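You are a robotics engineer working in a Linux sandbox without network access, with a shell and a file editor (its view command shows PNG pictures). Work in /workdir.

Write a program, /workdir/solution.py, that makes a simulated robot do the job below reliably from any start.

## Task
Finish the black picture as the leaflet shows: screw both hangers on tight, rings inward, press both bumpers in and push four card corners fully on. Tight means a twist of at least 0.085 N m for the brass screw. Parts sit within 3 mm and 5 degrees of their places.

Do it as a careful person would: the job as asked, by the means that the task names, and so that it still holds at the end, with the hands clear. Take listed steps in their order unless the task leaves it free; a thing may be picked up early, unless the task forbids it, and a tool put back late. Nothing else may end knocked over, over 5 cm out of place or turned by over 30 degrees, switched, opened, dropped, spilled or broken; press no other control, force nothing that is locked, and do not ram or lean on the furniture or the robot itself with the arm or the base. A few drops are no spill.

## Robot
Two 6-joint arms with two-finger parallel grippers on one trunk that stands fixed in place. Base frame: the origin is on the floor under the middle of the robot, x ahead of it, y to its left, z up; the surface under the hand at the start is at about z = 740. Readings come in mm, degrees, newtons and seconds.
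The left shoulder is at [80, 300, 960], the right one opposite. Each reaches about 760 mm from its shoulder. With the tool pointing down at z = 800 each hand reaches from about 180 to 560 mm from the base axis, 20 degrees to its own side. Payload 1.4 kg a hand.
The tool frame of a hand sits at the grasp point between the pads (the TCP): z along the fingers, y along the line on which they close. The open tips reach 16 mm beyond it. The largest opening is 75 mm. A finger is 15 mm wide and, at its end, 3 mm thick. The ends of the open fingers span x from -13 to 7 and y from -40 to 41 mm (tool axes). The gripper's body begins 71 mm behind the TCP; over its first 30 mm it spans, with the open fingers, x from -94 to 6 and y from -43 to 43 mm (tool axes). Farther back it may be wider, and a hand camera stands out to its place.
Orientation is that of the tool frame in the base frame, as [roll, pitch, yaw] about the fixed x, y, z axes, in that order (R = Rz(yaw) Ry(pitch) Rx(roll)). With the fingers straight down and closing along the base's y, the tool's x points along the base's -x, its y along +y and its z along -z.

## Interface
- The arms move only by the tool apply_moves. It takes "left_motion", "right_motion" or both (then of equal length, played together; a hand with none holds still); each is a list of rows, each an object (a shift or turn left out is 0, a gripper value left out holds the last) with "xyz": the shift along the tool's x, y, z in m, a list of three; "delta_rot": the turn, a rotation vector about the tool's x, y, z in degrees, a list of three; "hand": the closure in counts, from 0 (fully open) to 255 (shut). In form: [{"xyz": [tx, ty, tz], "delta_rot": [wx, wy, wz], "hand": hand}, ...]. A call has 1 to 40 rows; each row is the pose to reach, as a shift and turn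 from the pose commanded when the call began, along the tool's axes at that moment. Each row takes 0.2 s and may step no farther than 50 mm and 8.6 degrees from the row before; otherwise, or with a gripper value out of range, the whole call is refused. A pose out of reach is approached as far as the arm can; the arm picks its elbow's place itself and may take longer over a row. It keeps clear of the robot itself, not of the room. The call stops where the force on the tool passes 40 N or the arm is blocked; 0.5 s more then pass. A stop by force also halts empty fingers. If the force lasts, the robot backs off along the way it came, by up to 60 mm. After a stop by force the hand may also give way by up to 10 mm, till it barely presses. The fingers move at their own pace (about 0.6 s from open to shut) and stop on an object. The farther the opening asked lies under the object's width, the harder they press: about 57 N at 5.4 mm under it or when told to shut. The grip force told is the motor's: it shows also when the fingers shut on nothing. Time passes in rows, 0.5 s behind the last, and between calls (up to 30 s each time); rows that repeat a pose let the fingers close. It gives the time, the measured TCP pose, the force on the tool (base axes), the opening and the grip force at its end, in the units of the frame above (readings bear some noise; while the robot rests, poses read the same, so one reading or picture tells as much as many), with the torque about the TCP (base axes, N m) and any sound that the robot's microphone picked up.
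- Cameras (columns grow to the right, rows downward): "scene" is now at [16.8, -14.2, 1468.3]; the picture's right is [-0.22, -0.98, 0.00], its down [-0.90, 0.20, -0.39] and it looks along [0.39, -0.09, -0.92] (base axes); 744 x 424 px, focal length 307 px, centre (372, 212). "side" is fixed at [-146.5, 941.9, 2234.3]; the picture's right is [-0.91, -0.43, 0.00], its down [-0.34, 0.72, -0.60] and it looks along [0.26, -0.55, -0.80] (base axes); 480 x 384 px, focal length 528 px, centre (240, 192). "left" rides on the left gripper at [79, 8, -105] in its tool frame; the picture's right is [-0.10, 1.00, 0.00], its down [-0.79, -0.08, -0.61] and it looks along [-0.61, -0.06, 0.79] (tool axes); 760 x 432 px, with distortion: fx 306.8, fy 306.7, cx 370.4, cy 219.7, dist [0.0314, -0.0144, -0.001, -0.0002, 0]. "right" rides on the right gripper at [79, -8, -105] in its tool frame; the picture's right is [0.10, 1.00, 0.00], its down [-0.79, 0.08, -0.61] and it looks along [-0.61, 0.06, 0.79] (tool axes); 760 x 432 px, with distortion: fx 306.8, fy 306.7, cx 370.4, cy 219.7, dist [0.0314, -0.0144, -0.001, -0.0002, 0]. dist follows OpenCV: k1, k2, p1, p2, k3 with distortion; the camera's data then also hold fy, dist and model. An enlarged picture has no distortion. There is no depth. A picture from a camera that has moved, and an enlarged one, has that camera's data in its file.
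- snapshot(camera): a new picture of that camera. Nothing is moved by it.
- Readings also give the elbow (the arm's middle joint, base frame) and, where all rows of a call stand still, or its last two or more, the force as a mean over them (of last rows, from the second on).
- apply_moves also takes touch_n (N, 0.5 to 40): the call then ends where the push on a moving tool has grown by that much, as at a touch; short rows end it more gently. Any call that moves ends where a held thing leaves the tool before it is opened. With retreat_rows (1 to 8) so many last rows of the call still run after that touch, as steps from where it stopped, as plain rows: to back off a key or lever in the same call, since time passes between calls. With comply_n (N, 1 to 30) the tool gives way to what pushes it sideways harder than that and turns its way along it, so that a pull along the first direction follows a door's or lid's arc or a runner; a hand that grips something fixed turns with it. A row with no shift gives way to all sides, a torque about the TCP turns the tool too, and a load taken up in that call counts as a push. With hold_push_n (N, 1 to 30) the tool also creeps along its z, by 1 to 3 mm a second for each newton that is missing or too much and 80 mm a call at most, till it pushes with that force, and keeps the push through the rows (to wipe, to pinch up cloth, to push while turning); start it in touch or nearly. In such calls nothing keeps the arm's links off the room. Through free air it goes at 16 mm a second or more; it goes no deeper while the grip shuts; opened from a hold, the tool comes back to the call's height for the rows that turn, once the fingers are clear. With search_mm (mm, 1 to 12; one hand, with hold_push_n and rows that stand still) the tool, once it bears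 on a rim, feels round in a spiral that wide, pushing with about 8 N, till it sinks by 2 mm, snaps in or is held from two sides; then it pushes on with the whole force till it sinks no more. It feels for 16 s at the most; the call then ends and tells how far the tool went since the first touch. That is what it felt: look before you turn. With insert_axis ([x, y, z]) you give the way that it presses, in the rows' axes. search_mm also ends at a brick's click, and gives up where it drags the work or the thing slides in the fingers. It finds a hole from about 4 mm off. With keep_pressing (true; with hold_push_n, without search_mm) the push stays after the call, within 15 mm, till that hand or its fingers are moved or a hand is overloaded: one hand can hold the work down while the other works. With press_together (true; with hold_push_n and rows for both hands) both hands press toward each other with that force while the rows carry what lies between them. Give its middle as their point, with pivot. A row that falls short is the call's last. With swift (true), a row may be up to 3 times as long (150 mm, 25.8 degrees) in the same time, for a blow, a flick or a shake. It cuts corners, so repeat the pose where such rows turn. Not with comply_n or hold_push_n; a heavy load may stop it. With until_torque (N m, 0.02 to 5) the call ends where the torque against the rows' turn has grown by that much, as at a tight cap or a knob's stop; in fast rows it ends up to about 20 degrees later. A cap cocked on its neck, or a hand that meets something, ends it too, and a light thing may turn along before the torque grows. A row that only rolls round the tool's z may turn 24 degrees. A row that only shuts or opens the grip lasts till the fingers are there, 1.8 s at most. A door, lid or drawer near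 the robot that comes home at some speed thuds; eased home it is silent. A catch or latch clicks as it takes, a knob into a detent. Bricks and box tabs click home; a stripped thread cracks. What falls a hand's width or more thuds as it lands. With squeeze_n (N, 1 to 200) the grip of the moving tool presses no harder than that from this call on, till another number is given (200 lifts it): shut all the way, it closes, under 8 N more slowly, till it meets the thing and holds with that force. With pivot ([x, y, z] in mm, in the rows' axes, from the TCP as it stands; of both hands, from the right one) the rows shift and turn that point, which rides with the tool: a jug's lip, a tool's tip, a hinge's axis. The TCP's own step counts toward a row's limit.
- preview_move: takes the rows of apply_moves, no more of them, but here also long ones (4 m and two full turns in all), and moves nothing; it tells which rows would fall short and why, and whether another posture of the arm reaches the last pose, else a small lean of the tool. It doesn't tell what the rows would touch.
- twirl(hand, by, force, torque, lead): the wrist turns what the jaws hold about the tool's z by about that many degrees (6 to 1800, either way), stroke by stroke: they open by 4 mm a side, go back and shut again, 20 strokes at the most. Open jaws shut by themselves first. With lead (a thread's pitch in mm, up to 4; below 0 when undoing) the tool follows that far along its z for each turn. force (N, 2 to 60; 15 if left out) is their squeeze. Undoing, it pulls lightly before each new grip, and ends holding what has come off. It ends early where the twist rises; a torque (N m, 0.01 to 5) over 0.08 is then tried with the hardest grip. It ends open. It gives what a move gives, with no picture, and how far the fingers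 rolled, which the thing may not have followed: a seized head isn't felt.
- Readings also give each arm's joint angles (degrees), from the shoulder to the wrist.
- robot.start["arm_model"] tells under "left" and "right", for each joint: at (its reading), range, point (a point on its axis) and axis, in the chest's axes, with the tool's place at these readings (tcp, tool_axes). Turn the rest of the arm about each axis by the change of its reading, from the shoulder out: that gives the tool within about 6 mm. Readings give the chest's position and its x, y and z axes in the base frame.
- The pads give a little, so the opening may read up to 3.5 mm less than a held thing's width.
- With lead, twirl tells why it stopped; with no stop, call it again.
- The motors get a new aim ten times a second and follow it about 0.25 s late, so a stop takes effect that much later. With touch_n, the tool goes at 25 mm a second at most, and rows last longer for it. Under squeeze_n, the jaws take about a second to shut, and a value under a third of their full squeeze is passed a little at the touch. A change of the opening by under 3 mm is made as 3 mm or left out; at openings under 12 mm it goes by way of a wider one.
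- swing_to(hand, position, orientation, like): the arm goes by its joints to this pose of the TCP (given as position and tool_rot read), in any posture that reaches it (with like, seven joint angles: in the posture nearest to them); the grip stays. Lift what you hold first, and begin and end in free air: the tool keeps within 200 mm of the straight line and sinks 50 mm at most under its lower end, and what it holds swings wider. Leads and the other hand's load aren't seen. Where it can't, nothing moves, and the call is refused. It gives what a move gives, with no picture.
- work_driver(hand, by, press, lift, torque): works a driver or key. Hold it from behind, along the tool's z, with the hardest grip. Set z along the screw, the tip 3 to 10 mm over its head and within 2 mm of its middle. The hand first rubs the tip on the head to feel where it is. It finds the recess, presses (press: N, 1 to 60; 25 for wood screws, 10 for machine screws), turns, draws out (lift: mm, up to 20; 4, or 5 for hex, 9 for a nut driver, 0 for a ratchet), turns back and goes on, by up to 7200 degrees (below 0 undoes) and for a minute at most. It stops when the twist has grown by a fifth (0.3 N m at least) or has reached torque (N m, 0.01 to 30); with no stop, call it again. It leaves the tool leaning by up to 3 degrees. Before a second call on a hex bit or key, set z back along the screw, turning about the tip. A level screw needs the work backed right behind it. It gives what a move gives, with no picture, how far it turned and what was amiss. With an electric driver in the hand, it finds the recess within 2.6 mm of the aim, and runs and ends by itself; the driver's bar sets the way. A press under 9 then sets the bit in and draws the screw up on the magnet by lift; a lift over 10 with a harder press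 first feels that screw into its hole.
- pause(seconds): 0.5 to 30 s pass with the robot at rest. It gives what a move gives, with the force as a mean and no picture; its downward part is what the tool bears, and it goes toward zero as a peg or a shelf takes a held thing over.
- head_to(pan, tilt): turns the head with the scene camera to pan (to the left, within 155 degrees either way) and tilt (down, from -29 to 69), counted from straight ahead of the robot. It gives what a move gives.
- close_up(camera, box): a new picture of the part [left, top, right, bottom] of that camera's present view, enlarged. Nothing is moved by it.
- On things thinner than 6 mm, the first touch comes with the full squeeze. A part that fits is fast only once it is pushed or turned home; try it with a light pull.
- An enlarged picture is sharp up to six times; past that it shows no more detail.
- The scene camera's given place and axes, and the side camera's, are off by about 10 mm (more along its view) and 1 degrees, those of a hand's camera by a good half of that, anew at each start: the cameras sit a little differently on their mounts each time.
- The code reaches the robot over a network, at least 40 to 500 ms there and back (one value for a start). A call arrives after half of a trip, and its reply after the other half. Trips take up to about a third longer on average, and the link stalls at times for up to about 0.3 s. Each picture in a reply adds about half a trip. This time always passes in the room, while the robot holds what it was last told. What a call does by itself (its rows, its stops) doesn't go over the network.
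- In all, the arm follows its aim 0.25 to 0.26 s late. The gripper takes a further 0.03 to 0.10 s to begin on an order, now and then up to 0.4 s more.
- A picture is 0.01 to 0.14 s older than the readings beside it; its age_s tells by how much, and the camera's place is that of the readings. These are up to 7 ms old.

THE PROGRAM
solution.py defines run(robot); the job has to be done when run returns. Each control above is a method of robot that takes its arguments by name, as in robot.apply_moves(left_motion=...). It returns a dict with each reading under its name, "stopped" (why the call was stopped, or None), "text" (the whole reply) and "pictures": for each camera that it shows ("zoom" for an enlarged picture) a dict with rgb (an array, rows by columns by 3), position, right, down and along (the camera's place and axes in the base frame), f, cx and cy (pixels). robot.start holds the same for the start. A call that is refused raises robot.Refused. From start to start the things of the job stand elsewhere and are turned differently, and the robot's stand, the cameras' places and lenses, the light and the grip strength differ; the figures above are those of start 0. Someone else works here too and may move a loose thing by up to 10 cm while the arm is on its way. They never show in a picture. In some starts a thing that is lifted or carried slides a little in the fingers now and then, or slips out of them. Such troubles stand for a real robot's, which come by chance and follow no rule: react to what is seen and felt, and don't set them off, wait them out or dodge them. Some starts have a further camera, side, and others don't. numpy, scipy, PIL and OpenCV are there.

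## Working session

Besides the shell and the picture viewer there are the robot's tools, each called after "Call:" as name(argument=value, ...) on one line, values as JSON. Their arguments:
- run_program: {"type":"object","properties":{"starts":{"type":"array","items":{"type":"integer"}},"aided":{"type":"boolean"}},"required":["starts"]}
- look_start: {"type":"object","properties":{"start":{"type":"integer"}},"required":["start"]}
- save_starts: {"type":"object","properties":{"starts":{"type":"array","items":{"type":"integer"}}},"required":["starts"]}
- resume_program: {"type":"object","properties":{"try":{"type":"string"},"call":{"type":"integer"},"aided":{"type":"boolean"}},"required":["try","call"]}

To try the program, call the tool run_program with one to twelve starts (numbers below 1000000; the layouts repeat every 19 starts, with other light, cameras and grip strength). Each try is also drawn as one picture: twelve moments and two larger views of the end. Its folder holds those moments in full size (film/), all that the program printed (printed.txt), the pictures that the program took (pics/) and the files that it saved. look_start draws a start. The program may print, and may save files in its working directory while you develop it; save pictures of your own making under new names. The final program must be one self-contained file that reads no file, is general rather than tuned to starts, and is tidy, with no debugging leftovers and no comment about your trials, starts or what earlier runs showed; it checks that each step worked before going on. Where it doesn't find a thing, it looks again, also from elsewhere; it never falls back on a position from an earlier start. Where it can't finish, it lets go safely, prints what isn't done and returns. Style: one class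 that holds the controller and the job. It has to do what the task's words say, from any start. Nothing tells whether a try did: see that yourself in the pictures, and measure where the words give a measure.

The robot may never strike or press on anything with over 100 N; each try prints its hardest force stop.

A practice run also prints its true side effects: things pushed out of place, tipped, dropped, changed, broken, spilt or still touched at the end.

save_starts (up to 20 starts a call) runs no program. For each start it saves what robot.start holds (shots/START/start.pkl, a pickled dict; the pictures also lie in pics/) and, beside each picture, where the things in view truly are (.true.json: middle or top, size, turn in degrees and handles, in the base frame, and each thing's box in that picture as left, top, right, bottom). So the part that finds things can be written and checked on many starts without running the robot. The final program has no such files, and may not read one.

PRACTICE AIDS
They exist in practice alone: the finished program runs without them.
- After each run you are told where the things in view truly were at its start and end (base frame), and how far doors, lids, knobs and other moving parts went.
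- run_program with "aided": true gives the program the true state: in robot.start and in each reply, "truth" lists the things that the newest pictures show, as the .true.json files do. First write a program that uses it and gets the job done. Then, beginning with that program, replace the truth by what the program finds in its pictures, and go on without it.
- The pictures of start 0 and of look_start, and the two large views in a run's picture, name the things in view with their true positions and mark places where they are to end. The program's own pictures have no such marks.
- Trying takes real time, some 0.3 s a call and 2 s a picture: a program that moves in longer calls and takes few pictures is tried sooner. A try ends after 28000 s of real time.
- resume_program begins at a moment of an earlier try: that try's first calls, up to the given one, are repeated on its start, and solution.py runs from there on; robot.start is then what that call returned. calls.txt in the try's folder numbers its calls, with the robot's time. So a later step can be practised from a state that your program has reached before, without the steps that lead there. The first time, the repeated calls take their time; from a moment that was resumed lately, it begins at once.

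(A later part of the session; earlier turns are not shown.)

```bash
cd /workdir && sed -n 118,170p src/b_shapes.py && sed -n 1,45p src/d_motion.py
```

```text
               tilts=[UPRIGHT] + [turn('y', way) @ turn('x', -28) @ turn('y', -way) for way in (0, 110, -110)],
               holds=pinches(shift(z=31), 27, (0, 0, 11), np.arange(-50.0, 51, 10), 18, (0,))
               + pinches(shift(25, 0, 7), 27, (0, 0, 11), np.arange(80.0, 151, 10), 10)
               + [hold for wall in (45, -45) for pitch in np.arange(-40.0, 71, 5) for hold in pinches(
                   shift(z=3.55) @ turn('y', wall) @ shift(0, 2, 23) @ turn('y', -90) @ turn('x', -90),
                   52, (0, 0, np.interp(pitch, (20, 60), (4, 10))), [pitch], 9)])
CORNER.rests = resting(CORNER, turn('x', 90), UPRIGHT, turn('y', 135))
CORNER.waits = CORNER.rests[:1]

PARTS_BOARD = shape('parts board', [brick((-130, 130), (-110, 110), (-11, 0))], 8)
CORNER_BOARD = shape('corner board', [brick((-120, 120), (-110, 110), (-11, 0))], 8)
CRADLE = shape('cradle', [brick((-139, 139), (-22, 22), (-84, -10))], 4, alike=UPRIGHT[None],
               holds=pinches(shift(-134, 0, -19), 44, (0, 0, 10), SLANTS, 200)
               + pinches(shift(-135, 0, -16), 44, (-5, 0, 10), SLANTS, 200, worth=0.9))
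LEAFLET_LEAN = turn('y', 31)
LEAFLET = shape('leaflet', [carry(LEAFLET_LEAN, brick((0, 1), (-212, 212), (0, 300)))], 12)
BLOCK = shape('tool block', [brick((-35, 35), (-52.5, 52.5), (0, 70))], 4, [(circle(5, z=70, count=12), -1)])
BLOCK_HOLE = shape('hole', [], 1, [(circle(5, z=64), -1)])
DRIVER = shape('driver', [np.vstack([circle(radius, 15 * x, 15 * y, z, 12) for x, y in QUADRANTS
                                     for radius, z in ((2, 111), (6, 115), (6, 216), (2, 220))])], 4,
               alike=turn('z', np.array([0.0, 90, 180, 270])),
               holds=pinches(shift(z=172), 42, (-6, 0, -4), np.arange(-90.0, -34, 5), 200, (0,), 0))
DRIVER.room = (-26, -24, 60), (26, 24, 222)
DRIVER.few = np.vstack([DRIVER.few, brick((0,), (0,), range(0, 100, 12)), circle(28, z=100, count=8)])
BIT = shape('bit', [lathe((0.7, 0), (2.65, 6.5), (2.65, 23.5)), lathe((3.05, 23.5), (3.05, 60))], 0.7)
FINGER_END = np.array([(6.3, 0, -6), (6.3, 0, 13.2), (4.5, 0, 15), (-5.3, 0, 15), (-24, 0, -6),
                       (5.8, 6, -6), (5.8, 2.3, 13), (4.2, 1.8, 14.7), (-5.3, 1.8, 14.7), (-22, 4, -6)])
FINGER = np.vstack([FINGER_END, brick((-70, 7), (0, 26), (-60,))])
PALM = brick((-94, 8), (-66, 66), (-100, -60))
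FINGERS = shape('fingers', [(FINGER_END + (0, FULL_OPENING / 2, 0)) * (1, sign, 1) for sign in (1, -1)], 0.5)


def corner_seat(quadrant):
    """The pose of a fitted corner in the picture's axes."""
    return (shift(*PICTURE_HALF * quadrant, -PICTURE_THICKNESS / 2) @ turn('z', np.degrees(np.arctan2(*quadrant[::-1])))
            @ turn('y', 90) @ turn('z', 90) @ shift(z=-CORNER_DEPTH))


def corner_entries():
    """Poses, from its seat, in which a corner hangs partly on; and how much worse each is than straight and deep."""
    poses, costs = [], []
    for skew, aside, depth in itertools.product((0, 9, -9, 17, -17, 25, -25), (0, 8, -8, 15, -15, 19, -19), (15, 19, 23)):
        widest = max(depth * np.tan(np.radians(45 + sign * skew)) + sign * aside for sign in (1, -1))
        if abs(aside) + depth < CORNER_DEPTH - 3 and widest < 33:
            poses.append(shift(z=CORNER_DEPTH) @ turn('y', skew) @ shift(-aside, 0, -depth))
            costs.append(0.01 * abs(skew) + 0.005 * abs(aside) + 0.03 * (23 - depth))
    return np.array(poses), np.array(costs)


class PictureFitter:
    """The robot's controller and the job."""

    def __init__(self, robot):
        self.robot = robot
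        self.reply = robot.start
        self.arms = [self.new_arm('right', -1), self.new_arm('left', 1)]
        self.lenses = dict(robot.start['pictures'])
        self.boxes = {}
        self.parts = []
        self.let_downs = []
        self.upset = False
        self.picture = None
        self.scene_pose = None
        self.random = np.random.default_rng(0)
        self.take_in(robot.start)

    # ------------------------------------------------------------ readings

    def new_arm(self, name, side):
        picture = self.robot.start['pictures'].get(name) or self.robot.snapshot(camera=name)['pictures'][name]
        read = self.read_pose(name)
        return Record(name=name, side=side, mount=inverse(read) @ self.given_pose(picture),
                      faults=FAULT_MEAN.copy(), sightings=[], finger_sighting=None, calibrated=False,
                      aim=arm_joints(side, read), slack=np.zeros(6), stiction=STICTION.copy(), held=None, grip=None,
                      weight=0.0, pressing=np.zeros(6))

    @staticmethod
    def given_pose(picture):
        return pose_of(picture['position'], np.c_[picture['right'], picture['down'], picture['along']])

    def read_pose(self, name):
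        axes = Rotation.from_euler('xyz', self.reply[name + '_tool_rot'], degrees=True).as_matrix()
        return pose_of(self.reply[name + '_position'], axes)

    def take_in(self, reply):
        self.reply = reply
        for arm in self.arms:
            arm.joints = arm_joints(arm.side, self.read_pose(arm.name))
            arm.opening = reply[arm.name + '_grip_width']
            arm.force = np.array(reply[arm.name + '_contact_force'])

    def other(self, arm):
        return self.arms[arm is self.arms[0]]
```

```bash
cd /workdir && cat src/g_plan.py src/h_handle.py
```

```text
    # ------------------------------------------------------------ choosing a hold

    def ease(self, arm, tools, opening, ignore=()):
        """How well the arm can take each tool pose: below 0 not at all, from about 1 on with room to spare."""
        joints = self.joints_for(arm, tools)
        least = np.minimum(self.limit_margin(joints) - 2, (joints[:, 2] - 24) * 0.6) / 12
        valid = least > -0.15
        least[valid] = np.minimum(least[valid], self.clearance(arm, joints[valid], opening, ignore, fine=True) / 10)
        strain = 0.08 * (joints[:, 4] / 70)**2 + 0.04 * (joints[:, 5] / 120)**2 + 0.15 * (1 + tools[:, 2, 2])
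        strain += 0.15 * (1 + tools[:, 2, :3] @ arm.mount[:3, 2])**2
        return np.minimum(least, 1 + 0.1 * np.clip(least, 0, 2.5) - strain)

    @staticmethod
    def backed(tools, distance):
        """The tool poses drawn back from the work, upward and along the fingers."""
        way = unit((0, 0, 1) - 0.6 * tools[..., :3, 2])
        way = unit(way - (way * tools[..., :3, 1]).sum(-1, keepdims=True) * tools[..., :3, 1])
        return shift(*np.moveaxis(way * distance, -1, 0)) @ tools

    def hold_ease(self, arm, part, poses, holds, alike=None):
        """For each pose of the part and each hold, the best ease and its tool pose."""
        grips, openings, worth = (np.array([getattr(hold, key) for hold in holds]) for key in ('grip', 'opening', 'worth'))
        tools = np.reshape(poses, (-1, 1, 1, 4, 4)) @ (part.model.alike if alike is None else alike) @ inverse(grips)[:, None]
        ease = np.full(tools.shape[:3], -1.0)
        for opening in np.unique(openings):
            some = (openings[:, None] == opening) & (tools[..., 2, 2] < -0.2)
            ease[some] = self.ease(arm, tools[some], opening, (part.name,))
            some &= ease > 0
            ease[some] = np.minimum(ease[some], self.ease(arm, self.backed(tools[some], 25), opening, (part.name,)))
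        if part.model is not DRIVER:
            ease *= np.interp(tools[..., 2, :3] @ arm.mount[:3, 2], (-0.3, 0), (1, 0.4))
        return ease.max(2) * worth, np.take_along_axis(tools, ease.argmax(2)[..., None, None, None], 2)[:, :, 0]

    def best_moves(self, part, anchors, costs, poses, holds=None):
        """For each of the poses, the best way to carry the part between it and one of the anchor poses."""
        moves, holds = [Record(merit=-1.0)] * len(poses), holds or part.model.holds
        for arm in self.arms:
            ease, anchor_tools = self.hold_ease(arm, part, anchors, holds)
            ease = np.minimum(ease, 1.3) * (1 - np.reshape(costs, (-1, 1)))
            usable = np.flatnonzero(ease.max(0) > 0.01)
            if len(usable) == 0:
                continue
            far_ease, tools = self.hold_ease(arm, part, poses, [holds[k] for k in usable])
            merit = np.minimum(ease.max(0)[usable], far_ease) * 0.8 + (ease.max(0)[usable] + far_ease) * 0.1
            merit[far_ease < 0.01] = -1
            merit *= 1 - min(0.5, 0.2 * part.setbacks) * self.random.random(merit.shape)
            for index, best in enumerate(merit.argmax(1)):
                if merit[index, best] > max(0, moves[index].merit):
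                    anchor = ease[:, usable[best]].argmax()
                    moves[index] = Record(merit=merit[index, best], arm=arm, hold=holds[usable[best]],
                                          poses=(anchors[anchor], poses[index]),
                                          tools=(anchor_tools[anchor, usable[best]], tools[index, best]))
        return moves

    def free_places(self, part, rest):
        """Poses in which the part could wait on the picture's back, so resting."""
        model, yaws = part.model, np.arange(0.0, 360, 20)
        reach = PICTURE_HALF - max(20, 0.62 * model.radius)
        spots = [(-1, 0), (-0.4, 0), (0.3, 0), (-0.5, 1), (-0.5, -1), (-1, 1), (-1, -1), (1, 1), (1, -1)]
        if len(model.alike) > 4:
            spots, yaws = spots[1:5], yaws[::2] if abs(rest[2, 2]) < 0.99 else yaws[:1]
        poses = np.vstack([self.picture @ shift(*reach * spot) @ turn('z', yaws) @ rest for spot in spots])
        body = carry(poses, ((model.few[:, None] + model.few) / 2).reshape(-1, 3))
        room = [self.box_distance(box, body).min(1) for box in self.obstacles((part.name, *self.boxes))]
        return poses[np.min(room, 0) > 9] if room else poses

    def set_downs(self, part, places):
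        """Moves that leave the part at one of the places, each with the place's index."""
        model = part.model
        for tilt, height in itertools.product(model.tilts, (0, 5) if model is HANGER else (0,)):
            drops = places @ shift(*model.middle) @ tilt @ shift(*-model.middle)
            drops = shift(z=PICTURE_Z + height - carry(drops, model.points)[..., 2].min(1)) @ drops
            for index, move in enumerate(self.best_moves(part, [part.pose], [0], drops)):
                if move.merit > 0:
                    move.rest, move.grace = places[index], 1 if np.allclose(tilt, UPRIGHT) and not height else 0.8
                    yield index, move

    def next_move(self, part, goals, costs):
        """The move that takes the part to one of the goal poses or, where no hold serves both, toward it."""
        direct = self.best_moves(part, goals, costs, [part.pose])[0]
        if direct.merit > 0:
            direct.poses, direct.tools, direct.rest = direct.poses[::-1], direct.tools[::-1], None
        if direct.merit > (0.45 if part.relays < 2 else 0):
            return direct
        choices, merit = [(direct.merit + 0.3 * np.sign(direct.merit), direct)], operator.itemgetter(0)
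        waits = [places for places in (self.free_places(part, rest) for rest in part.model.waits) if len(places)]
        for places in waits:
            onward = np.array([move.merit for move in self.best_moves(part, goals, costs, places)])
            best = np.argsort(-onward)[:min(30, (onward > 0).sum())]
            choices += [(min(move.merit, onward[best[index]]) * move.grace, move)
                        for index, move in (self.set_downs(part, places[best]) if len(best) else ())]
        if part.pose[2, 3] > PICTURE_Z - 10:
            waits = [places for places in waits if places[0, 2, :3] @ part.pose[2, :3] < 0.9 or max(choices, key=merit)[0] <= 0]
        for places in waits if max(choices, key=merit)[0] < 0.3 else ():
            nearest = np.argsort(norm(carry(inverse(self.picture) @ places, part.model.middle) - (-50, 0, 0)))[:18]
            choices += [(0.25 * move.merit * move.grace, move) for _, move in self.set_downs(part, places[nearest])]
        return max(choices, key=merit)[1]

    # ------------------------------------------------------------ measuring

    def mask_parts(self, view, but=None):
        """Hides the known parts in the view, all but one and the plate under it."""
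        for part in self.parts:
            poses = [self.tool(arm) @ arm.grip for arm in self.arms if arm.held is part] + [part.pose]
            if part is not but and poses[0] is not None and carry(inverse(view.pose), poses[0][:3, 3])[2] > 70:
                pieces = part.model.pieces[getattr(but, 'hanger', None) is part:]
                hide(view, [carry(poses[0], piece) for piece in pieces], 2 + int(view.focal[0] / 400))
        return view

    @staticmethod
    def reaches(view, model, pose):
        grain = norm(pose[:3, 3] - view.pose[:3, 3]) / view.focal[0]
        return np.maximum(np.array([1.2, 0.7, 0.35, 0.2]) * model.pitch**0.5 / grain, 2)

    def refit(self, view, model, pose, reach, doubt, turns=(0.0,)):
        """Finds a resting part again within reach of the pose. Gives the fit."""
        middle = carry(pose, model.middle)
        poses = shift(*middle) @ turn('z', np.array(turns)) @ shift(*-middle) @ pose
        starts = [start for _, start in search(view, model, poses, reach, model.pitch / 3, 3, (doubt[0, 0] / doubt[2, 2])**0.5)]
        return max((align(view, model, start, doubt, self.reaches(view, model, pose)) for start in [pose] + starts),
                   key=lambda fit: fit.score * min(1, 0.5 + fit.seen))

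    def see_part(self, arm, part, pose, reach, doubt):
        """Looks closely for the part near the pose. Gives the fit."""
        model = part.model
        view = self.mask_parts(self.look_at(arm, carry(pose, model.middle), model.radius + reach), part)
        round_on_end = len(model.alike) > 4 and abs(pose[2, 2]) > 0.95
        fit = self.refit(view, model, pose, reach, doubt, (0.0,) if round_on_end else np.arange(-2, 3) * min(reach, 8))
        fit.eye = view.pose[:3, 3]
        print('   see', part.name, gap(fit.pose, pose), round(fit.score, 2), round(fit.seen, 2), 'v', view.index)  # DEV
        return fit

    def see_picture(self, arm):
        """The picture's pose as this arm finds it from where it is, as far as its camera shows it."""
        view = self.mask_parts(self.look(arm))
        starts = shift(*np.vstack([np.zeros(3), circle(3.5, count=4) @ turn('z', 45)[:3, :3]]).T) @ self.picture
        fit = max((align(view, PICTURE, start, spread(2, 2, 0.6, 0.15, 0.15, 0.7), (7, 5, 3, 2)) for start in starts),
                  key=lambda fit: fit.score - 0.015 * norm((fit.pose - self.picture)[:3, 3]))
        print('   picture', gap(fit.pose, self.picture), round(fit.score, 2), round(fit.seen, 2), 'v', view.index)  # DEV
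        return fit.pose if fit.score > 0.5 and fit.seen > 0.17 else self.picture

    def holding(self, arm):
        return -4.5 < arm.opening - arm.hold.width < 3

    def see_held(self, arm):
        """Measures how the part sits in the fingers."""
        self.require(self.holding(arm), f'the {arm.held.model.name} is not in the hand')
        model, grip = arm.held.model, arm.grip
        view = self.look_at(arm, carry(self.tool(arm) @ grip, model.middle), model.radius + 6)
        view.pose = self.camera(arm)
        reaches, doubt = self.reaches(view, model, grip), spread(*model.wobble)
        fit = align(view, model, grip, doubt, np.r_[1.5 * reaches[0], reaches])
        pitches = np.arange(-12.0, 13, 4) if fit.score > 0.7 else np.arange(-48.0, 49, 4)
        skews = np.array([0.0] if fit.score > 0.7 or model is not HANGER else [0.0, 12, -12, 25, -25])
        slips = (shift(z=10) @ turn('z', skews)[:, None] @ turn('y', pitches) @ shift(z=-10)).reshape(-1, 4, 4)
        firm = fit  # DEV
        for _, start in search(view, model, slips @ grip, 9, model.pitch / 3, 3, 1):
            slid = align(view, model, start, spread(1.5, 0.7, 1.5, 2, 5, 3), reaches)
            if slid.score * min(1, slid.seen / max(fit.seen, 0.3)) > fit.score + 0.12:
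                fit, doubt = slid, spread(3, 3, 3, 10, 15, 10)
        print('   held', gap(fit.pose, grip), round(firm.score, 2), 'SLID' * (fit is not firm), round(fit.score, 2), round(fit.seen, 2), arm.opening, 'v', view.index)  # DEV
        self.require(fit.score > 0.3, f'the {model.name} is not seen in the hand')
        arm.grip, _ = merge(grip, 4 * doubt, fit, view.pose[:3, 3], 0.05, 0.04)

    # ------------------------------------------------------------ picking up and putting down

    @staticmethod
    def require(condition, trouble):
        if not condition:
            raise RuntimeError(trouble)

    @staticmethod
    def tool_for(model, pose, grip, near):
        """The tool pose, nearest to the given one, that has a part at this pose in this grip."""
        tools = pose @ (turn('z', np.arange(0, 360, 0.5)) if len(model.alike) > 4 else model.alike) @ inverse(grip)
        return tools[norm(gap(tools, near)[:, 3:]).argmin()]

    def approach(self, arm, tools, opening=None):
        """Travels to the first of the tool poses that is free."""
        self.require(self.park(self.other(arm)), 'the other arm is in the way')
        for joints in self.joints_for(arm, np.array(tools)):
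            if self.limit_margin(joints) > 1.5 and self.clearance(arm, joints, opening)[0] > 1:
                if self.travel(arm, joints, opening):
                    return
                self.require(not arm.held or self.holding(arm), 'the load has left the hand')
        self.require(False, 'there is no free way')

    def lose(self, part):
        """Forgets where the part is, and gives up the step."""
        part.hint, part.pose = carry(part.pose, part.model.middle), None
        self.require(False, f'the {part.model.name} is not where it was')

    def close_in(self, move, part):
        """Takes the open fingers round the part, placing it anew from three views on the way.

        Gives the tool's pose, or None where the part turns out to lie otherwise than the move was planned for.
        """
        arm, hold, tool, model = move.arm, move.hold, move.tools[0], part.model
        opening = hold.opening
        self.approach(arm, [tool @ shift(-25, 0, -70), shift(z=45) @ self.backed(tool, 25),
                            self.backed(tool, 45), self.backed(tool, 25)], max(opening, 40))
        view = self.mask_parts(self.look_at(arm, carry(part.pose, model.middle), model.radius + 14), part)
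        fit = self.identify(view, model, project(view, carry(part.pose, model.middle)), part.pose)
        print('   first', part.name, gap(fit.pose, part.pose) if fit.score else '', round(fit.score, 2), 'v', view.index)  # DEV
        if fit.score < 0.42:
            self.let_downs.append(carry(part.pose, model.middle))
            self.lose(part)
        part.pose, doubt = merge(fit.pose, spread(6, 6, 2, 1.5, 1.5, 10), fit, view.pose[:3, 3], 0.1)
        for distance, reach in ((12, 4), (0, 2)):
            tool = self.tool_for(model, part.pose, hold.grip, tool)
            change = gap(tool, move.tools[0]) / (5, 5, 5, 10, 10, 10)
            if distance and norm(change) > 1 and self.ease(arm, tool[None], opening, (part.name,))[0] < 0.6 * move.merit:
                return None
            self.require(self.limit_margin(self.joints_for(arm, tool)) > 0.7, f'the {model.name} is out of reach')
            self.glide(arm, self.backed(tool, 2 * distance + 3), self.backed(tool, distance), stride=8 + distance, opening=opening)
            fit = self.see_part(arm, part, part.pose, reach, spread(4, 4, 2, 1.5, 1.5, 8))
            if distance and fit.score < 0.4:
                self.lose(part)
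            if fit.score > 0.35:
                part.pose, doubt = merge(part.pose, doubt + spread(0.2, 0.2, 0.2, 0.1, 0.1, 0.1), fit, fit.eye, 0.1)
        return self.tool_for(model, part.pose, hold.grip, tool)

    def pinch(self, arm, part, hold, tool):
        """Shuts the fingers on the part, with the tool at this pose."""
        n = self.robot.n  # DEV
        error = self.settle(arm, tool, (0, 0, 11), 0.8, (1, 0.7, 1))
        self.require(error < 2, f'the fingers do not get to the {part.model.name}')
        self.set_jaws(arm, 0, hold.squeeze)
        arm.held, arm.hold, arm.source = part, hold, tool
        arm.grip = inverse(self.tool(arm)) @ tool @ hold.grip
        arm.grip = shift(y=-carry(arm.grip @ inverse(hold.grip), (0, 0, 10))[1]) @ arm.grip
        print('   pinch', round(error, 2), self.robot.n - n, 'w', arm.opening, gap(arm.grip, hold.grip))  # DEV
        self.require(self.holding(arm), f'the fingers missed the {part.model.name}')

    def hover(self, move):
        """Carries the part to just over where the move puts it."""
        arm = move.arm
        tool = self.tool_for(arm.held.model, move.poses[1], arm.grip, move.tools[1])
        self.approach(arm, [self.backed(tool, 25), self.backed(tool, 35), self.backed(move.tools[1], 25)])
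        self.see_held(arm)

    def tool_with(self, arm, pose):
        """The tool pose that has the held part at this pose."""
        tool = self.tool_for(arm.held.model, pose, arm.grip, self.tool(arm))
        self.require(self.limit_margin(self.joints_for(arm, tool)) > 0.7, 'the place is out of reach')
        return tool

    def lower(self, arm, goal, depth, rehearsals=(1, 1 / 2, 1 / 3)):
        """Rehearses the way to just over the goal (picture axes), then aims the held part that much under it.

        Gives where the part and the camera have got to, in the picture's axes.
        """
        point = arm.grip[:3, 3]
        for height, learn in [(3.2, learn) for learn in rehearsals] + [(-depth, 0)]:
            tool = self.tool_with(arm, self.see_picture(arm) @ goal)
            self.require(self.swoop(arm, tool, point, height, learn), 'something is in the way')
            print('   swoop', gap(self.tool(arm) @ arm.grip, tool @ arm.grip)[:3], '#', self.robot.n)  # DEV
        self.see_held(arm)
        return (inverse(self.see_picture(arm)) @ self.tool(arm) @ np.array([arm.grip, self.camera(arm)]))[:, :3, 3]

    def gauge(self, arm, goal, rehearsals):
        """Sets the held part on the picture's back, which tells how far along its line of sight it is held."""
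        for rehearsals in (rehearsals, (), ()):
            place, eye = self.lower(arm, goal, 2.2, rehearsals)
            print('   gauge', place - goal[:3, 3])  # DEV
            step = self.picture[:3, :3] @ (eye - place) * np.clip(place[2], -2, 2) / (place - eye)[2]
            arm.grip = inverse(self.tool(arm)) @ shift(*step) @ self.tool(arm) @ arm.grip
            if -1.1 < place[2] < 2.2:
                return

    def set_down(self, move):
        """Leaves the held part on the picture's back, to be taken up anew."""
        arm, pose = move.arm, move.poses[1]
        self.hover(move)
        tool = self.tool_for(arm.held.model, pose, arm.grip, move.tools[1])
        if self.ease(arm, tool[None], arm.opening, (arm.held.name,))[0] < 0:
            tool = move.tools[1]
        heights = [carry(place, arm.held.model.points)[:, 2].min() for place in (pose, tool @ arm.grip)]
        tool = shift(z=heights[0] - heights[1]) @ tool
        self.glide(arm, shift(z=5) @ tool, shift(z=2.5) @ tool)
        self.nudge(arm, (0, 0, tool[2, 3] - self.tool(arm)[2, 3] - 1.5))
        self.let_go(arm, move.rest)

    def let_go(self, arm, pose):
        """Opens the fingers and draws them back. The part is then taken to have the pose."""
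        part, tool = arm.held, self.tool(arm)
        arm.held, arm.weight, part.pose, part.hint = None, 0.0, pose, tool[:3, 3]
        self.set_jaws(arm, arm.hold.opening)
        self.glide(arm, self.backed(tool, 28), stride=16)

    def bring(self, part, goals, costs=(0,)):
        """Takes the part in a hold that serves one of the goals (picture axes), if need be by way of the picture's back."""
        part.relays = 0
        for _ in range(7):
            move = self.choose_move(part, self.picture @ np.array(goals), costs)
            arm = move.arm
            print('move', part.name, arm.name, move.hold.width, move.hold.pitch, round(move.merit, 2), 'relay' * (move.rest is not None), '#', self.robot.n, self.robot.clock)  # DEV
            tool = self.close_in(move, part)
            if tool is None:
                continue
            self.pinch(arm, part, move.hold, tool)
            self.glide(arm, shift(z=5) @ tool, self.backed(tool, 25))
            self.see_held(arm)
            if move.rest is None:
                return move
            self.set_down(move)
            part.relays += 1
        self.require(False, f'the {part.model.name} does not come to lie as needed')

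    def choose_move(self, part, goals, costs):
        """The next move for the part; where there is none, a loose one of its kind takes its place."""
        for twin in [part] + [twin for twin in self.parts if twin.model is part.model and twin is not part]:
            if twin.pose is not None and (twin is part or not self.sits(twin, 25, 45)):
                part.pose, twin.pose, part.hint, twin.hint = twin.pose, part.pose, twin.hint, part.hint
                move = self.next_move(part, goals, costs)
                if move.merit > 0:
                    return move
        self.require(False, f'no {part.model.name} is found that a hand can take to its place')
```

```bash
cd /workdir && cat src/k_job.py src/l_whole.py src/z_run.py
```

```text
    # ------------------------------------------------------------ the steps of the job

    def offset(self, part):
        """The shift and turn of the part from its seat, in the picture's axes."""
        gaps = gap(inverse(self.picture) @ part.pose @ part.model.alike, part.seat)
        return gaps[norm(gaps[:, 3:]).argmin()] * (1, 1, 1, 1, 1, part.model.alike is not ROUND)

    def sits(self, part, distance, angle):
        return part.pose is not None and norm(self.offset(part)[:3]) < distance and norm(self.offset(part)[3:]) < angle

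    def in_hole(self, part):
        return self.sits(part, SCREW_TRAVEL + 2, 20) and norm(self.offset(part)[:2]) < 2.5

    def measure(self, arm, part, reach=4, doubt=ON_LEVEL, needed=True):
        """Places a part on the picture anew with the hand's camera. Gives the picture's pose as this arm finds it."""
        picture = self.see_picture(arm)
        fit = self.see_part(arm, part, picture @ inverse(self.picture) @ part.pose, reach, doubt)
        if fit.score > 0.42:
            part.pose = self.picture @ inverse(picture) @ fit.pose
        elif needed:
            self.lose(part)
        print('   OFFSET', part.name, self.offset(part), end=''); true_offset(self, part) or print()  # DEV
        return picture

    def draw_picture(self, cradle):
        """Slides the cradle a little nearer by its post where the picture's upper corners are hard to reach."""
        entries, costs = corner_entries()
        reach = min(max((self.hold_ease(arm, part, self.picture @ part.seat @ entries, CORNER.holds)[0].max(1) * (1 - costs)).max()
                        for arm in self.arms) for part in self.parts if part.model is CORNER)
        distance, way = CRADLE_TRAVEL - norm((self.picture - cradle.pose)[:3, 3]), -self.picture[:3, 0]
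        if reach > 0.4 or distance < 12:
            return
        distances = np.arange(distance, 10, -7)
        distance, move = max(zip(distances, self.best_moves(cradle, [self.picture], [0], self.picture @ shift(-distances))),
                             key=lambda choice: choice[0] * min(choice[1].merit, 0.4))
        self.require(move.merit > 0, 'the cradle is out of reach')
        arm, pad, force, gone = move.arm, np.array([0, 0, 10.0]), 4, 0.0
        print('draw', arm.name, move.hold.pitch, round(move.merit, 2), round(reach, 2), '#', self.robot.n, self.robot.clock); tell(self, 'cradle', 'black')  # DEV
        self.approach(arm, [self.backed(move.tools[0], 30)], move.hold.opening)
        tool = self.see_picture(arm) @ inverse(move.hold.grip)
        self.glide(arm, self.backed(tool, 25), tool)
        self.settle(arm, tool, pad, 0.8)
        self.set_jaws(arm, 0)
        gripped = abs(arm.opening - move.hold.width) < 4
        while gripped and gone < distance - 1 and force < 16:
            self.push(arm, shift(*way * min(gone + 5, distance)) @ tool, pad, way * force, 5)
            before, gone = gone, (carry(self.tool(arm), pad) - carry(tool, pad)) @ way
            force += 0.8 * (gone - before < 1.5)
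        tool = self.tool(arm)
        self.push(arm, tool, pad, (0, 0, 0))
        self.set_jaws(arm, move.hold.opening + 10)
        self.glide(arm, shift(*way * 4) @ self.backed(tool, 30))
        self.park(arm)
        self.place_picture(shift(*way * gone) @ self.picture)
        self.require(self.track_picture(20) and gone > distance / 2, 'the cradle did not slide')
        tell(self, 'cradle', 'black')  # DEV

    def lay_hanger(self, hanger):
        """Lays the hanger over its hole."""
        move = self.bring(hanger, [hanger.seat])
        arm = move.arm
        self.hover(move)
        self.gauge(arm, hanger.seat, (1, 1 / 2))
        for _ in range(3):
            tool = self.tool_with(arm, shift(z=-0.2) @ self.see_picture(arm) @ hanger.seat)
            error = gap(self.tool(arm) @ arm.grip, tool @ arm.grip)
            print('   slid', error, '#', self.robot.n)  # DEV
            if norm(error[:2]) < 0.55 and abs(error[5]) < 1.5 or norm(error[3:5]) > 8:
                break
            self.settle(arm, tool, arm.grip[:3, 3], 0.4, (1, 1, 0.2))
        self.let_go(arm, self.picture @ hanger.seat)
        self.measure(arm, hanger)

    def stand_screw(self, screw, hanger):
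        """Stands the screw in its hole, through the hanger: it is in when its tip gets under the picture's back."""
        move = self.bring(screw, [screw.seat])
        arm, trim = move.arm, np.zeros(2)
        self.hover(move)
        self.measure(arm, hanger)
        besides = shift(np.array([-13.0, 13]), 0, 1) @ screw.seat
        ways = shift(*(self.picture @ (besides - screw.seat))[:, :3, 3].T) @ move.tools[1]
        self.gauge(arm, besides[self.ease(arm, ways, arm.opening, (screw.name,)).argmax()], (1,))
        for rehearsals in [(1, 1 / 2, 1 / 3), (), (1 / 2,)] * 3:
            astray = self.offset(hanger)[:2]
            self.require(norm(astray) < 3.5, 'the hanger has moved')
            aim = astray * max(0.4, 1 - 1 / (norm(astray) + 0.01))
            miss = self.lower(arm, shift(*aim + trim, 2.4) @ screw.seat, 4.5, rehearsals)[0] - screw.seat[:3, 3]
            print('   tried', miss, 'aim', aim, 'trim', trim, end=''); true_offset(self, screw) or print()  # DEV
            if miss[2] < 0.55 - 0.2 * max(0, norm(miss[:2]) - 0.8):
                self.let_go(arm, self.picture @ screw.seat)
                self.measure(arm, hanger)
                self.measure(arm, screw, 4, spread(1, 1, 0.1, 4, 4, 1))
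                return
            trim = np.clip(trim - 0.55 * (miss[:2] - aim), -4, 4)
            self.glide(arm, shift(z=7) @ self.tool(arm), stride=2.2, learn=0)
            self.measure(arm, hanger, needed=False)
        self.require(False, 'the screw does not find its hole')

    def square_hanger(self, hanger):
        """Turns the hanger straight on its screw by its ring."""
        move = self.best_moves(hanger, [self.picture @ hanger.seat], [0], [hanger.pose], RING_HOLDS)[0]
        self.require(move.merit > 0, "the hanger's ring is out of reach")
        arm, hand = move.arm, inverse(move.hold.grip)
        print('square', hanger.name, arm.name, move.hold.width, move.hold.pitch, round(move.merit, 2), '#', self.robot.n, self.robot.clock)  # DEV
        self.approach(arm, [self.backed(move.tools[1], 25), self.backed(move.tools[1], 35)], 40)
        picture = self.measure(arm, hanger)
        way = picture @ hanger.seat @ turn('z', np.linspace(self.offset(hanger)[5], 0, 4)) @ hand
        self.glide(arm, self.backed(way[0], 22), way[0], opening=34)
        self.settle(arm, way[0], (0, 0, 10), 0.7, (0.4, 1, 0.4))
        self.set_jaws(arm, 0, 8)
        self.glide(arm, *way[1:], stride=4, learn=0)
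        hanger.pose = self.picture @ hanger.seat
        for _ in range(6):
            self.measure(arm, hanger, 4, spread(1, 1, 0.5, 4, 2, 5), False)
            if abs(self.offset(hanger)[5]) < 1.5:
                break
            self.nudge(arm, -hanger.pose[:3, 1] * np.clip(0.25 * self.offset(hanger)[5], -1, 1))
        self.set_jaws(arm, 34)
        self.glide(arm, self.backed(self.tool(arm), 25), stride=16)
        hanger.pose = self.picture @ hanger.seat
        self.measure(arm, hanger)

    def mount_hanger(self, screw):
        """Gets the hanger straight on its place with the screw standing in it."""
        hanger = screw.hanger
        for _ in range(6):
            if self.in_hole(screw) and self.sits(hanger, 2.5, 180):
                if self.sits(hanger, 2.5, 3):
                    return
                self.square_hanger(hanger)
            elif self.sits(hanger, 1.5, 15):
                self.stand_screw(screw, hanger)
            else:
                self.lay_hanger(hanger)
        self.require(False, 'the hanger does not stay in place')

    def tighten(self, screw):
        if not any(arm.held for arm in self.arms):
            self.mount_hanger(screw)
            self.take_driver()
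        self.require(self.in_hole(screw), 'the screw is not in its hole')
        self.drive(next(arm for arm in self.arms if arm.held), screw)

    def best_tool(self, tools, costs, ignore=()):
        """The arm and the index of the way, a row of tool poses, that suits shut fingers best."""
        eases = [self.ease(arm, tools.reshape(-1, 4, 4), 0, ignore).reshape(tools.shape[:2]).min(1) for arm in self.arms]
        side, index = np.unravel_index(np.argmax(np.array(eases) * (1 - costs)), np.shape(eases))
        self.require(eases[side][index] > 0, 'the fingers cannot get there')
        return self.arms[side], index

    def plug_bumper(self, bumper):
        """Puts the bumper's stem into its hole."""
        move = self.bring(bumper, [shift(z=2) @ bumper.seat])
        arm = move.arm
        self.hover(move)
        for miss in np.vstack([np.zeros((2, 3)), circle(1.8, count=5)]):
            if self.lower(arm, shift(*miss[:2], 6) @ bumper.seat, 5.5, (1, 1 / 2))[0][2] < -2:
                self.let_go(arm, self.picture @ shift(z=2) @ bumper.seat)
                return
        self.require(False, "the bumper's stem does not go in")

    def fit_bumper(self, bumper):
        """Plugs the bumper in and presses it with the fingertips till it snaps."""
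        if not self.in_hole(bumper):
            self.plug_bumper(bumper)
        yaw, pitch = (grid.ravel() for grid in np.meshgrid(np.arange(0.0, 360, 15), np.arange(-30.0, 31, 6)))
        tip, top = np.array([0, 0, 15.0]), bumper.seat @ shift(z=15.6)
        stances = turn('z', yaw) @ DOWN @ turn('y', pitch) @ shift(*-tip)
        ways = self.picture @ top @ shift(z=np.array([0.0, 25])) @ stances[:, None]
        efforts = np.min([self.effort(arm, self.joints_for(arm, ways[:, 1])) for arm in self.arms], 0)
        arm, index = self.best_tool(ways, np.abs(pitch) / 60 + efforts / 1000, (bumper.name,))
        print('press', bumper.name, arm.name, yaw[index], pitch[index], '#', self.robot.n, self.robot.clock)  # DEV
        self.approach(arm, [ways[index, 1]], 0)
        picture = self.measure(arm, bumper, 4, spread(1, 1, 1, 3, 3, 1))
        tool = picture @ top @ stances[index]
        self.glide(arm, shift(z=5) @ tool)
        self.settle(arm, shift(z=4) @ tool, tip, 0.9)
        heard = ''
        for force in (8, 16, 22, 27, 31):
            ran = self.push(arm, shift(z=1.5) @ tool, tip, (0, 0, -force), 4, 1)
            heard += self.reply['text']
            if 'snap' in heard or not ran:
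                break
        self.push(arm, shift(z=2) @ tool, tip, (0, 0, 0))
        self.glide(arm, shift(z=25) @ tool)
        bumper.pose = self.picture @ bumper.seat
        if 'snap' not in heard:
            self.measure(arm, bumper, 4, spread(0.3, 0.3, 2, 2, 2, 1))
            self.require(bumper.setbacks and self.sits(bumper, 1.2, 5), 'the bumper did not snap in')
        bumper.tight = True

    def hang_corner(self, corner):
        """Slips the corner partly on: its upper lip first, then the lower one."""
        entries, costs = corner_entries()
        move = self.bring(corner, corner.seat @ entries, costs)
        arm, entry = move.arm, inverse(self.picture) @ move.poses[1]
        depth = carry(inverse(entry) @ corner.seat, (0, 0, CORNER_DEPTH))[2]

        def stage(picture, reach, height, tilt):
            pose = picture @ entry @ shift(0, 11.5 + height, depth - reach) @ turn('x', -tilt) @ shift(y=-11.5)
            return self.tool_for(CORNER, pose, arm.grip, move.tools[1])

        tilt = max((11, 8, 5, 2), key=lambda tilt: min(3, self.limit_margin(self.joints_for(arm, stage(self.picture, -6, 6, tilt)))))
        self.approach(arm, [stage(self.picture, -10, 14, tilt), stage(self.picture, -6, 8, tilt), stage(self.picture, -6, 8, 0)])
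        self.see_held(arm)
        picture = self.see_picture(arm)
        lip = carry(inverse(stage(picture, depth, 0, 0)) @ picture @ entry, (0, 11.5, 0))
        self.glide(arm, stage(picture, -4, 3, tilt), stage(picture, 0.25 * tilt, 2.5, tilt), stride=6)
        self.settle(arm, stage(picture, 0.3 * tilt, 2.5, tilt), lip, 0.9, (1, 1, 1))
        self.glide(arm, stage(picture, 0.3 * tilt, -2, tilt), stride=3, learn=0)
        self.glide(arm, stage(picture, 6, -2, tilt / 2), stage(picture, 11, -1.2, tilt / 5), stride=2, learn=0)
        where(self, arm, stage(picture, 11, -1.2, tilt / 5), lip, f'tilt {tilt} depth {depth:.0f}'); true_offset(self, corner)  # DEV
        self.glide(arm, stage(picture, depth, 0, 0), stride=3, learn=0)
        self.see_held(arm)
        hung = self.picture @ inverse(picture) @ self.tool(arm) @ arm.grip
        if carry(inverse(hung) @ self.picture @ corner.seat, (0, 0, CORNER_DEPTH))[2] < 11:
            self.glide(arm, stage(picture, -8, 0, 0), stage(picture, -8, 12, 0))
            self.require(False, 'the corner does not go on')
        self.let_go(arm, hung)

    def push_corner(self, corner):
        """Pushes the corner home by its tip, with the back of a finger."""
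        yaw, lean, pitch, side = (grid.ravel() for grid in np.meshgrid(
            np.arange(-36.0, 37, 12), (4.0, 15, 26), np.arange(-75.0, 76, 15), (1, -1)))
        pads = np.c_[np.zeros(len(side)), 2.3 * side, np.full(len(side), 12.5)]
        stances = (turn('y', yaw) @ turn('x', 90 + lean) @ turn('z', 90 + 90 * side) @ turn('y', pitch) @ shift(*-pads.T))
        home = corner.seat @ shift(*CORNER_TIP)

        def stops():
            start = carry(inverse(self.picture @ home) @ corner.pose, CORNER_TIP) * (1, 0, 1)
            return shift(*np.array([start + (0, 32, 8), start + (0, 0, 7), start * 0.5, (0, 0, 0)]).T)

        costs = np.abs(yaw) / 120 + np.abs(lean - 15) / 80 + np.abs(pitch) / 400 + 0.1 * corner.setbacks * self.random.random(len(yaw))
        ways = self.picture @ home @ stops() @ stances[:, None]
        arm, index = self.best_tool(shift(*(self.picture @ home)[:3, 2] * 3) @ ways, costs, (corner.name,))
        print('push', corner.name, arm.name, yaw[index], lean[index], pitch[index], '#', self.robot.n, self.robot.clock)  # DEV
        self.approach(arm, [shift(z=15) @ ways[index, 0], ways[index, 0]], 0)
        picture = self.measure(arm, corner, 10, spread(4, 4, 1, 2, 2, 8))
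        way = picture @ home @ stops() @ stances[index]
        self.glide(arm, *way[:2])
        self.glide(arm, *way[2:], stride=3, learn=0)
        for force in (2.5, 5):
            self.push(arm, way[-1], pads[index], -force * (picture @ home)[:3, 2], 3)
        self.glide(arm, picture @ home @ shift(z=8) @ stances[index], shift(z=15) @ way[0])
        corner.pose = self.picture @ corner.seat
        self.park(arm)
        self.track_picture(5)
        self.review(corner)
        print('   OFFSET', corner.name, corner.pose is None or self.offset(corner), end=''); true_offset(self, corner) or print()  # DEV

    def fit_corner(self, corner):
        for _ in range(5):
            if self.sits(corner, 2.6, 3):
                return
            if self.sits(corner, 38, 40) and abs(self.offset(corner)[2]) < 8:
                self.push_corner(corner)
            else:
                self.hang_corner(corner)
        self.require(False, 'the corner does not go home')

    # ------------------------------------------------------------ the whole job

    def review(self, part, guess=None):
        """Checks with the scene camera that the part is where it is taken or guessed to be, and places it anew."""
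        model, pose = part.model, part.pose if guess is None else guess
        middle, poses = carry(pose, model.middle), [pose]
        view = self.mask_parts(self.mask_room(self.look_at(None, middle, model.radius + 10)), part)
        if model is SCREW and norm((pose - self.picture @ part.seat)[:2, 3]) < 2.5:
            model, poses = SCREW_HEAD, self.picture @ part.seat @ shift(z=-np.linspace(0, SCREW_TRAVEL, 7))
        reach, turns = (0.4 * model.radius, np.arange(-30.0, 31, 6)) if len(poses) == 1 else (0.8, (0.0,))
        fit = max((self.refit(view, model, start, reach, ON_LEVEL, turns) for start in poses),
                  key=lambda fit: fit.score - 0.1 * norm((fit.pose - poses[0])[:2, 3]))
        print('   review', part.name, gap(fit.pose, pose), round(fit.score, 2), round(fit.seen, 2), 'v', view.index)  # DEV
        if fit.seen > 0.45:
            part.pose, part.hint = fit.pose if fit.score > 0.5 else None, middle

    def put_back(self, arm):
        """Empties the hand: what it holds goes back to where it came from."""
        if not self.holding(arm):
            arm.held.pose, arm.held.hint, arm.held, arm.weight = None, self.tool(arm)[:3, 3], None, 0.0
            self.set_jaws(arm, arm.hold.width + 12)
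        elif arm.held is self.driver:
            self.stow_driver(arm)
        else:
            if norm((arm.source - self.tool(arm))[:3, 3]) > 15:
                self.approach(arm, [self.backed(arm.source, 25), self.backed(arm.source, 40)])
                self.swoop(arm, arm.source, arm.grip[:3, 3], 7, 1)
            self.glide(arm, shift(z=0.5) @ arm.source, stride=3, learn=0)
            self.let_go(arm, None)

    def recover(self):
        """Puts back what is held, clears the view and finds again what the hands were near."""
        hands = np.array([self.tool(arm)[:3, 3] for arm in self.arms])
        for arm in self.arms:
            if arm.held:
                self.put_back(arm)
        for arm in self.arms:
            if not self.park(arm):
                self.glide(arm, self.backed(self.tool(arm), 30))
                self.park(arm)
        self.require(self.track_picture(5) or self.track_picture(120), 'the picture is not seen to lie level')
        for part in self.parts:
            if part.pose is not None and not part.tight and norm(hands - part.pose[:3, 3]).min() < 110:
                self.review(part)
            if part.pose is None and norm(part.hint - carry(self.picture @ part.seat, part.model.middle)) < 35:
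                self.review(part, self.picture @ part.seat)
        lost = [part for part in self.parts if part.pose is None]
        for group in ([part for part in lost if (part.model is CORNER) == large] for large in (False, True)):
            if group:
                self.scan(group, by_hand=True)

    def attempt(self, step, part, tries=6):
        """Does the step, over again if it goes wrong."""
        for _ in range(tries):
            try:
                if self.upset or part.pose is None:
                    self.recover()
                self.upset = False
                print('STEP', step.__name__, part.name, '#', self.robot.n, self.robot.clock)  # DEV
                return step(part)
            except (RuntimeError, self.robot.Refused) as trouble:
                print(f'{part.name}: {trouble}')
                trouble_seen(self)  # DEV
                self.upset = True
                part.setbacks += 1

    def list_parts(self):
        """The parts that the leaflet asks for, each with its seat in the picture's axes."""
        seats = [(HANGER, shift(*hole) @ turn('z', -90 * np.sign(hole[1]))) for hole in SCREW_HOLES]
        seats += [(SCREW, shift(*hole, -1)) for hole in SCREW_HOLES] + [(BUMPER, shift(*hole, -6)) for hole in BUMPER_HOLES]
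        seats += [(CORNER, corner_seat(quadrant)) for quadrant in sorted(QUADRANTS, reverse=True)]
        for model, seat in seats:
            row = ('upper ' if seat[0, 3] > 0 else 'lower ') * (model is CORNER)
            self.parts.append(Record(name=f'{row}{"left" if seat[1, 3] > 0 else "right"} {model.name}', model=model, seat=seat,
                                     pose=None, hint=self.boards[model is CORNER][:3, 3], setbacks=0, relays=0, tight=False))
        for hanger, screw in zip(self.kind(HANGER), self.kind(SCREW)):
            screw.hanger = hanger

    def kind(self, *models):
        return [part for part in self.parts if part.model in models]

    def done(self, part):
        return part.tight if part.model in (SCREW, BUMPER) else self.sits(part, 3, 5)

    def inspect(self, part):
        """Looks at the fitted part once more, with the hands clear."""
        for arm in self.arms:
            self.require(not arm.held and self.park(arm), 'the hands are not clear')
        self.review(part)

    def prepare(self):
        """Finds everything, learns the arms' faults and gets the picture within reach."""
        self.require(self.survey(), 'the picture, the boards and the driver are not all found')
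        self.list_parts()
        self.scan(self.kind(HANGER, SCREW, BUMPER))
        self.scan(self.kind(CORNER))
        for arm in self.arms[::-1]:
            self.require(self.calibrate(arm), f"the {arm.name} hand's camera does not find the picture")
        checkpoint(self)  # DEV
        self.attempt(self.draw_picture, Record(name='cradle', model=CRADLE, pose=self.picture, setbacks=0), 2)

    def run(self):
        try:
            self.prepare()
        except (RuntimeError, self.robot.Refused) as trouble:
            print(f'Nothing is done: {trouble}.')
            return
        for _ in range(2):
            for step, model in ((self.mount_hanger, SCREW), (self.tighten, SCREW),
                                (self.fit_bumper, BUMPER), (self.fit_corner, CORNER)):
                for part in self.kind(model):
                    if skipped(self, step, part): continue  # DEV
                    if not self.done(part):
                        self.attempt(step, part)
                self.upset = self.upset or any(arm.held for arm in self.arms)
            for part in self.kind(HANGER, CORNER):
                self.attempt(self.inspect, part, 2)
            undone = [part.name for part in self.parts if not self.done(part)]
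            if not undone:
                print('The picture is finished.')
                return
            if STAGES != 'msbc': break  # DEV
        print('Not done:', ', '.join(undone))


def run(robot):
    PictureFitter(robot).run()
```

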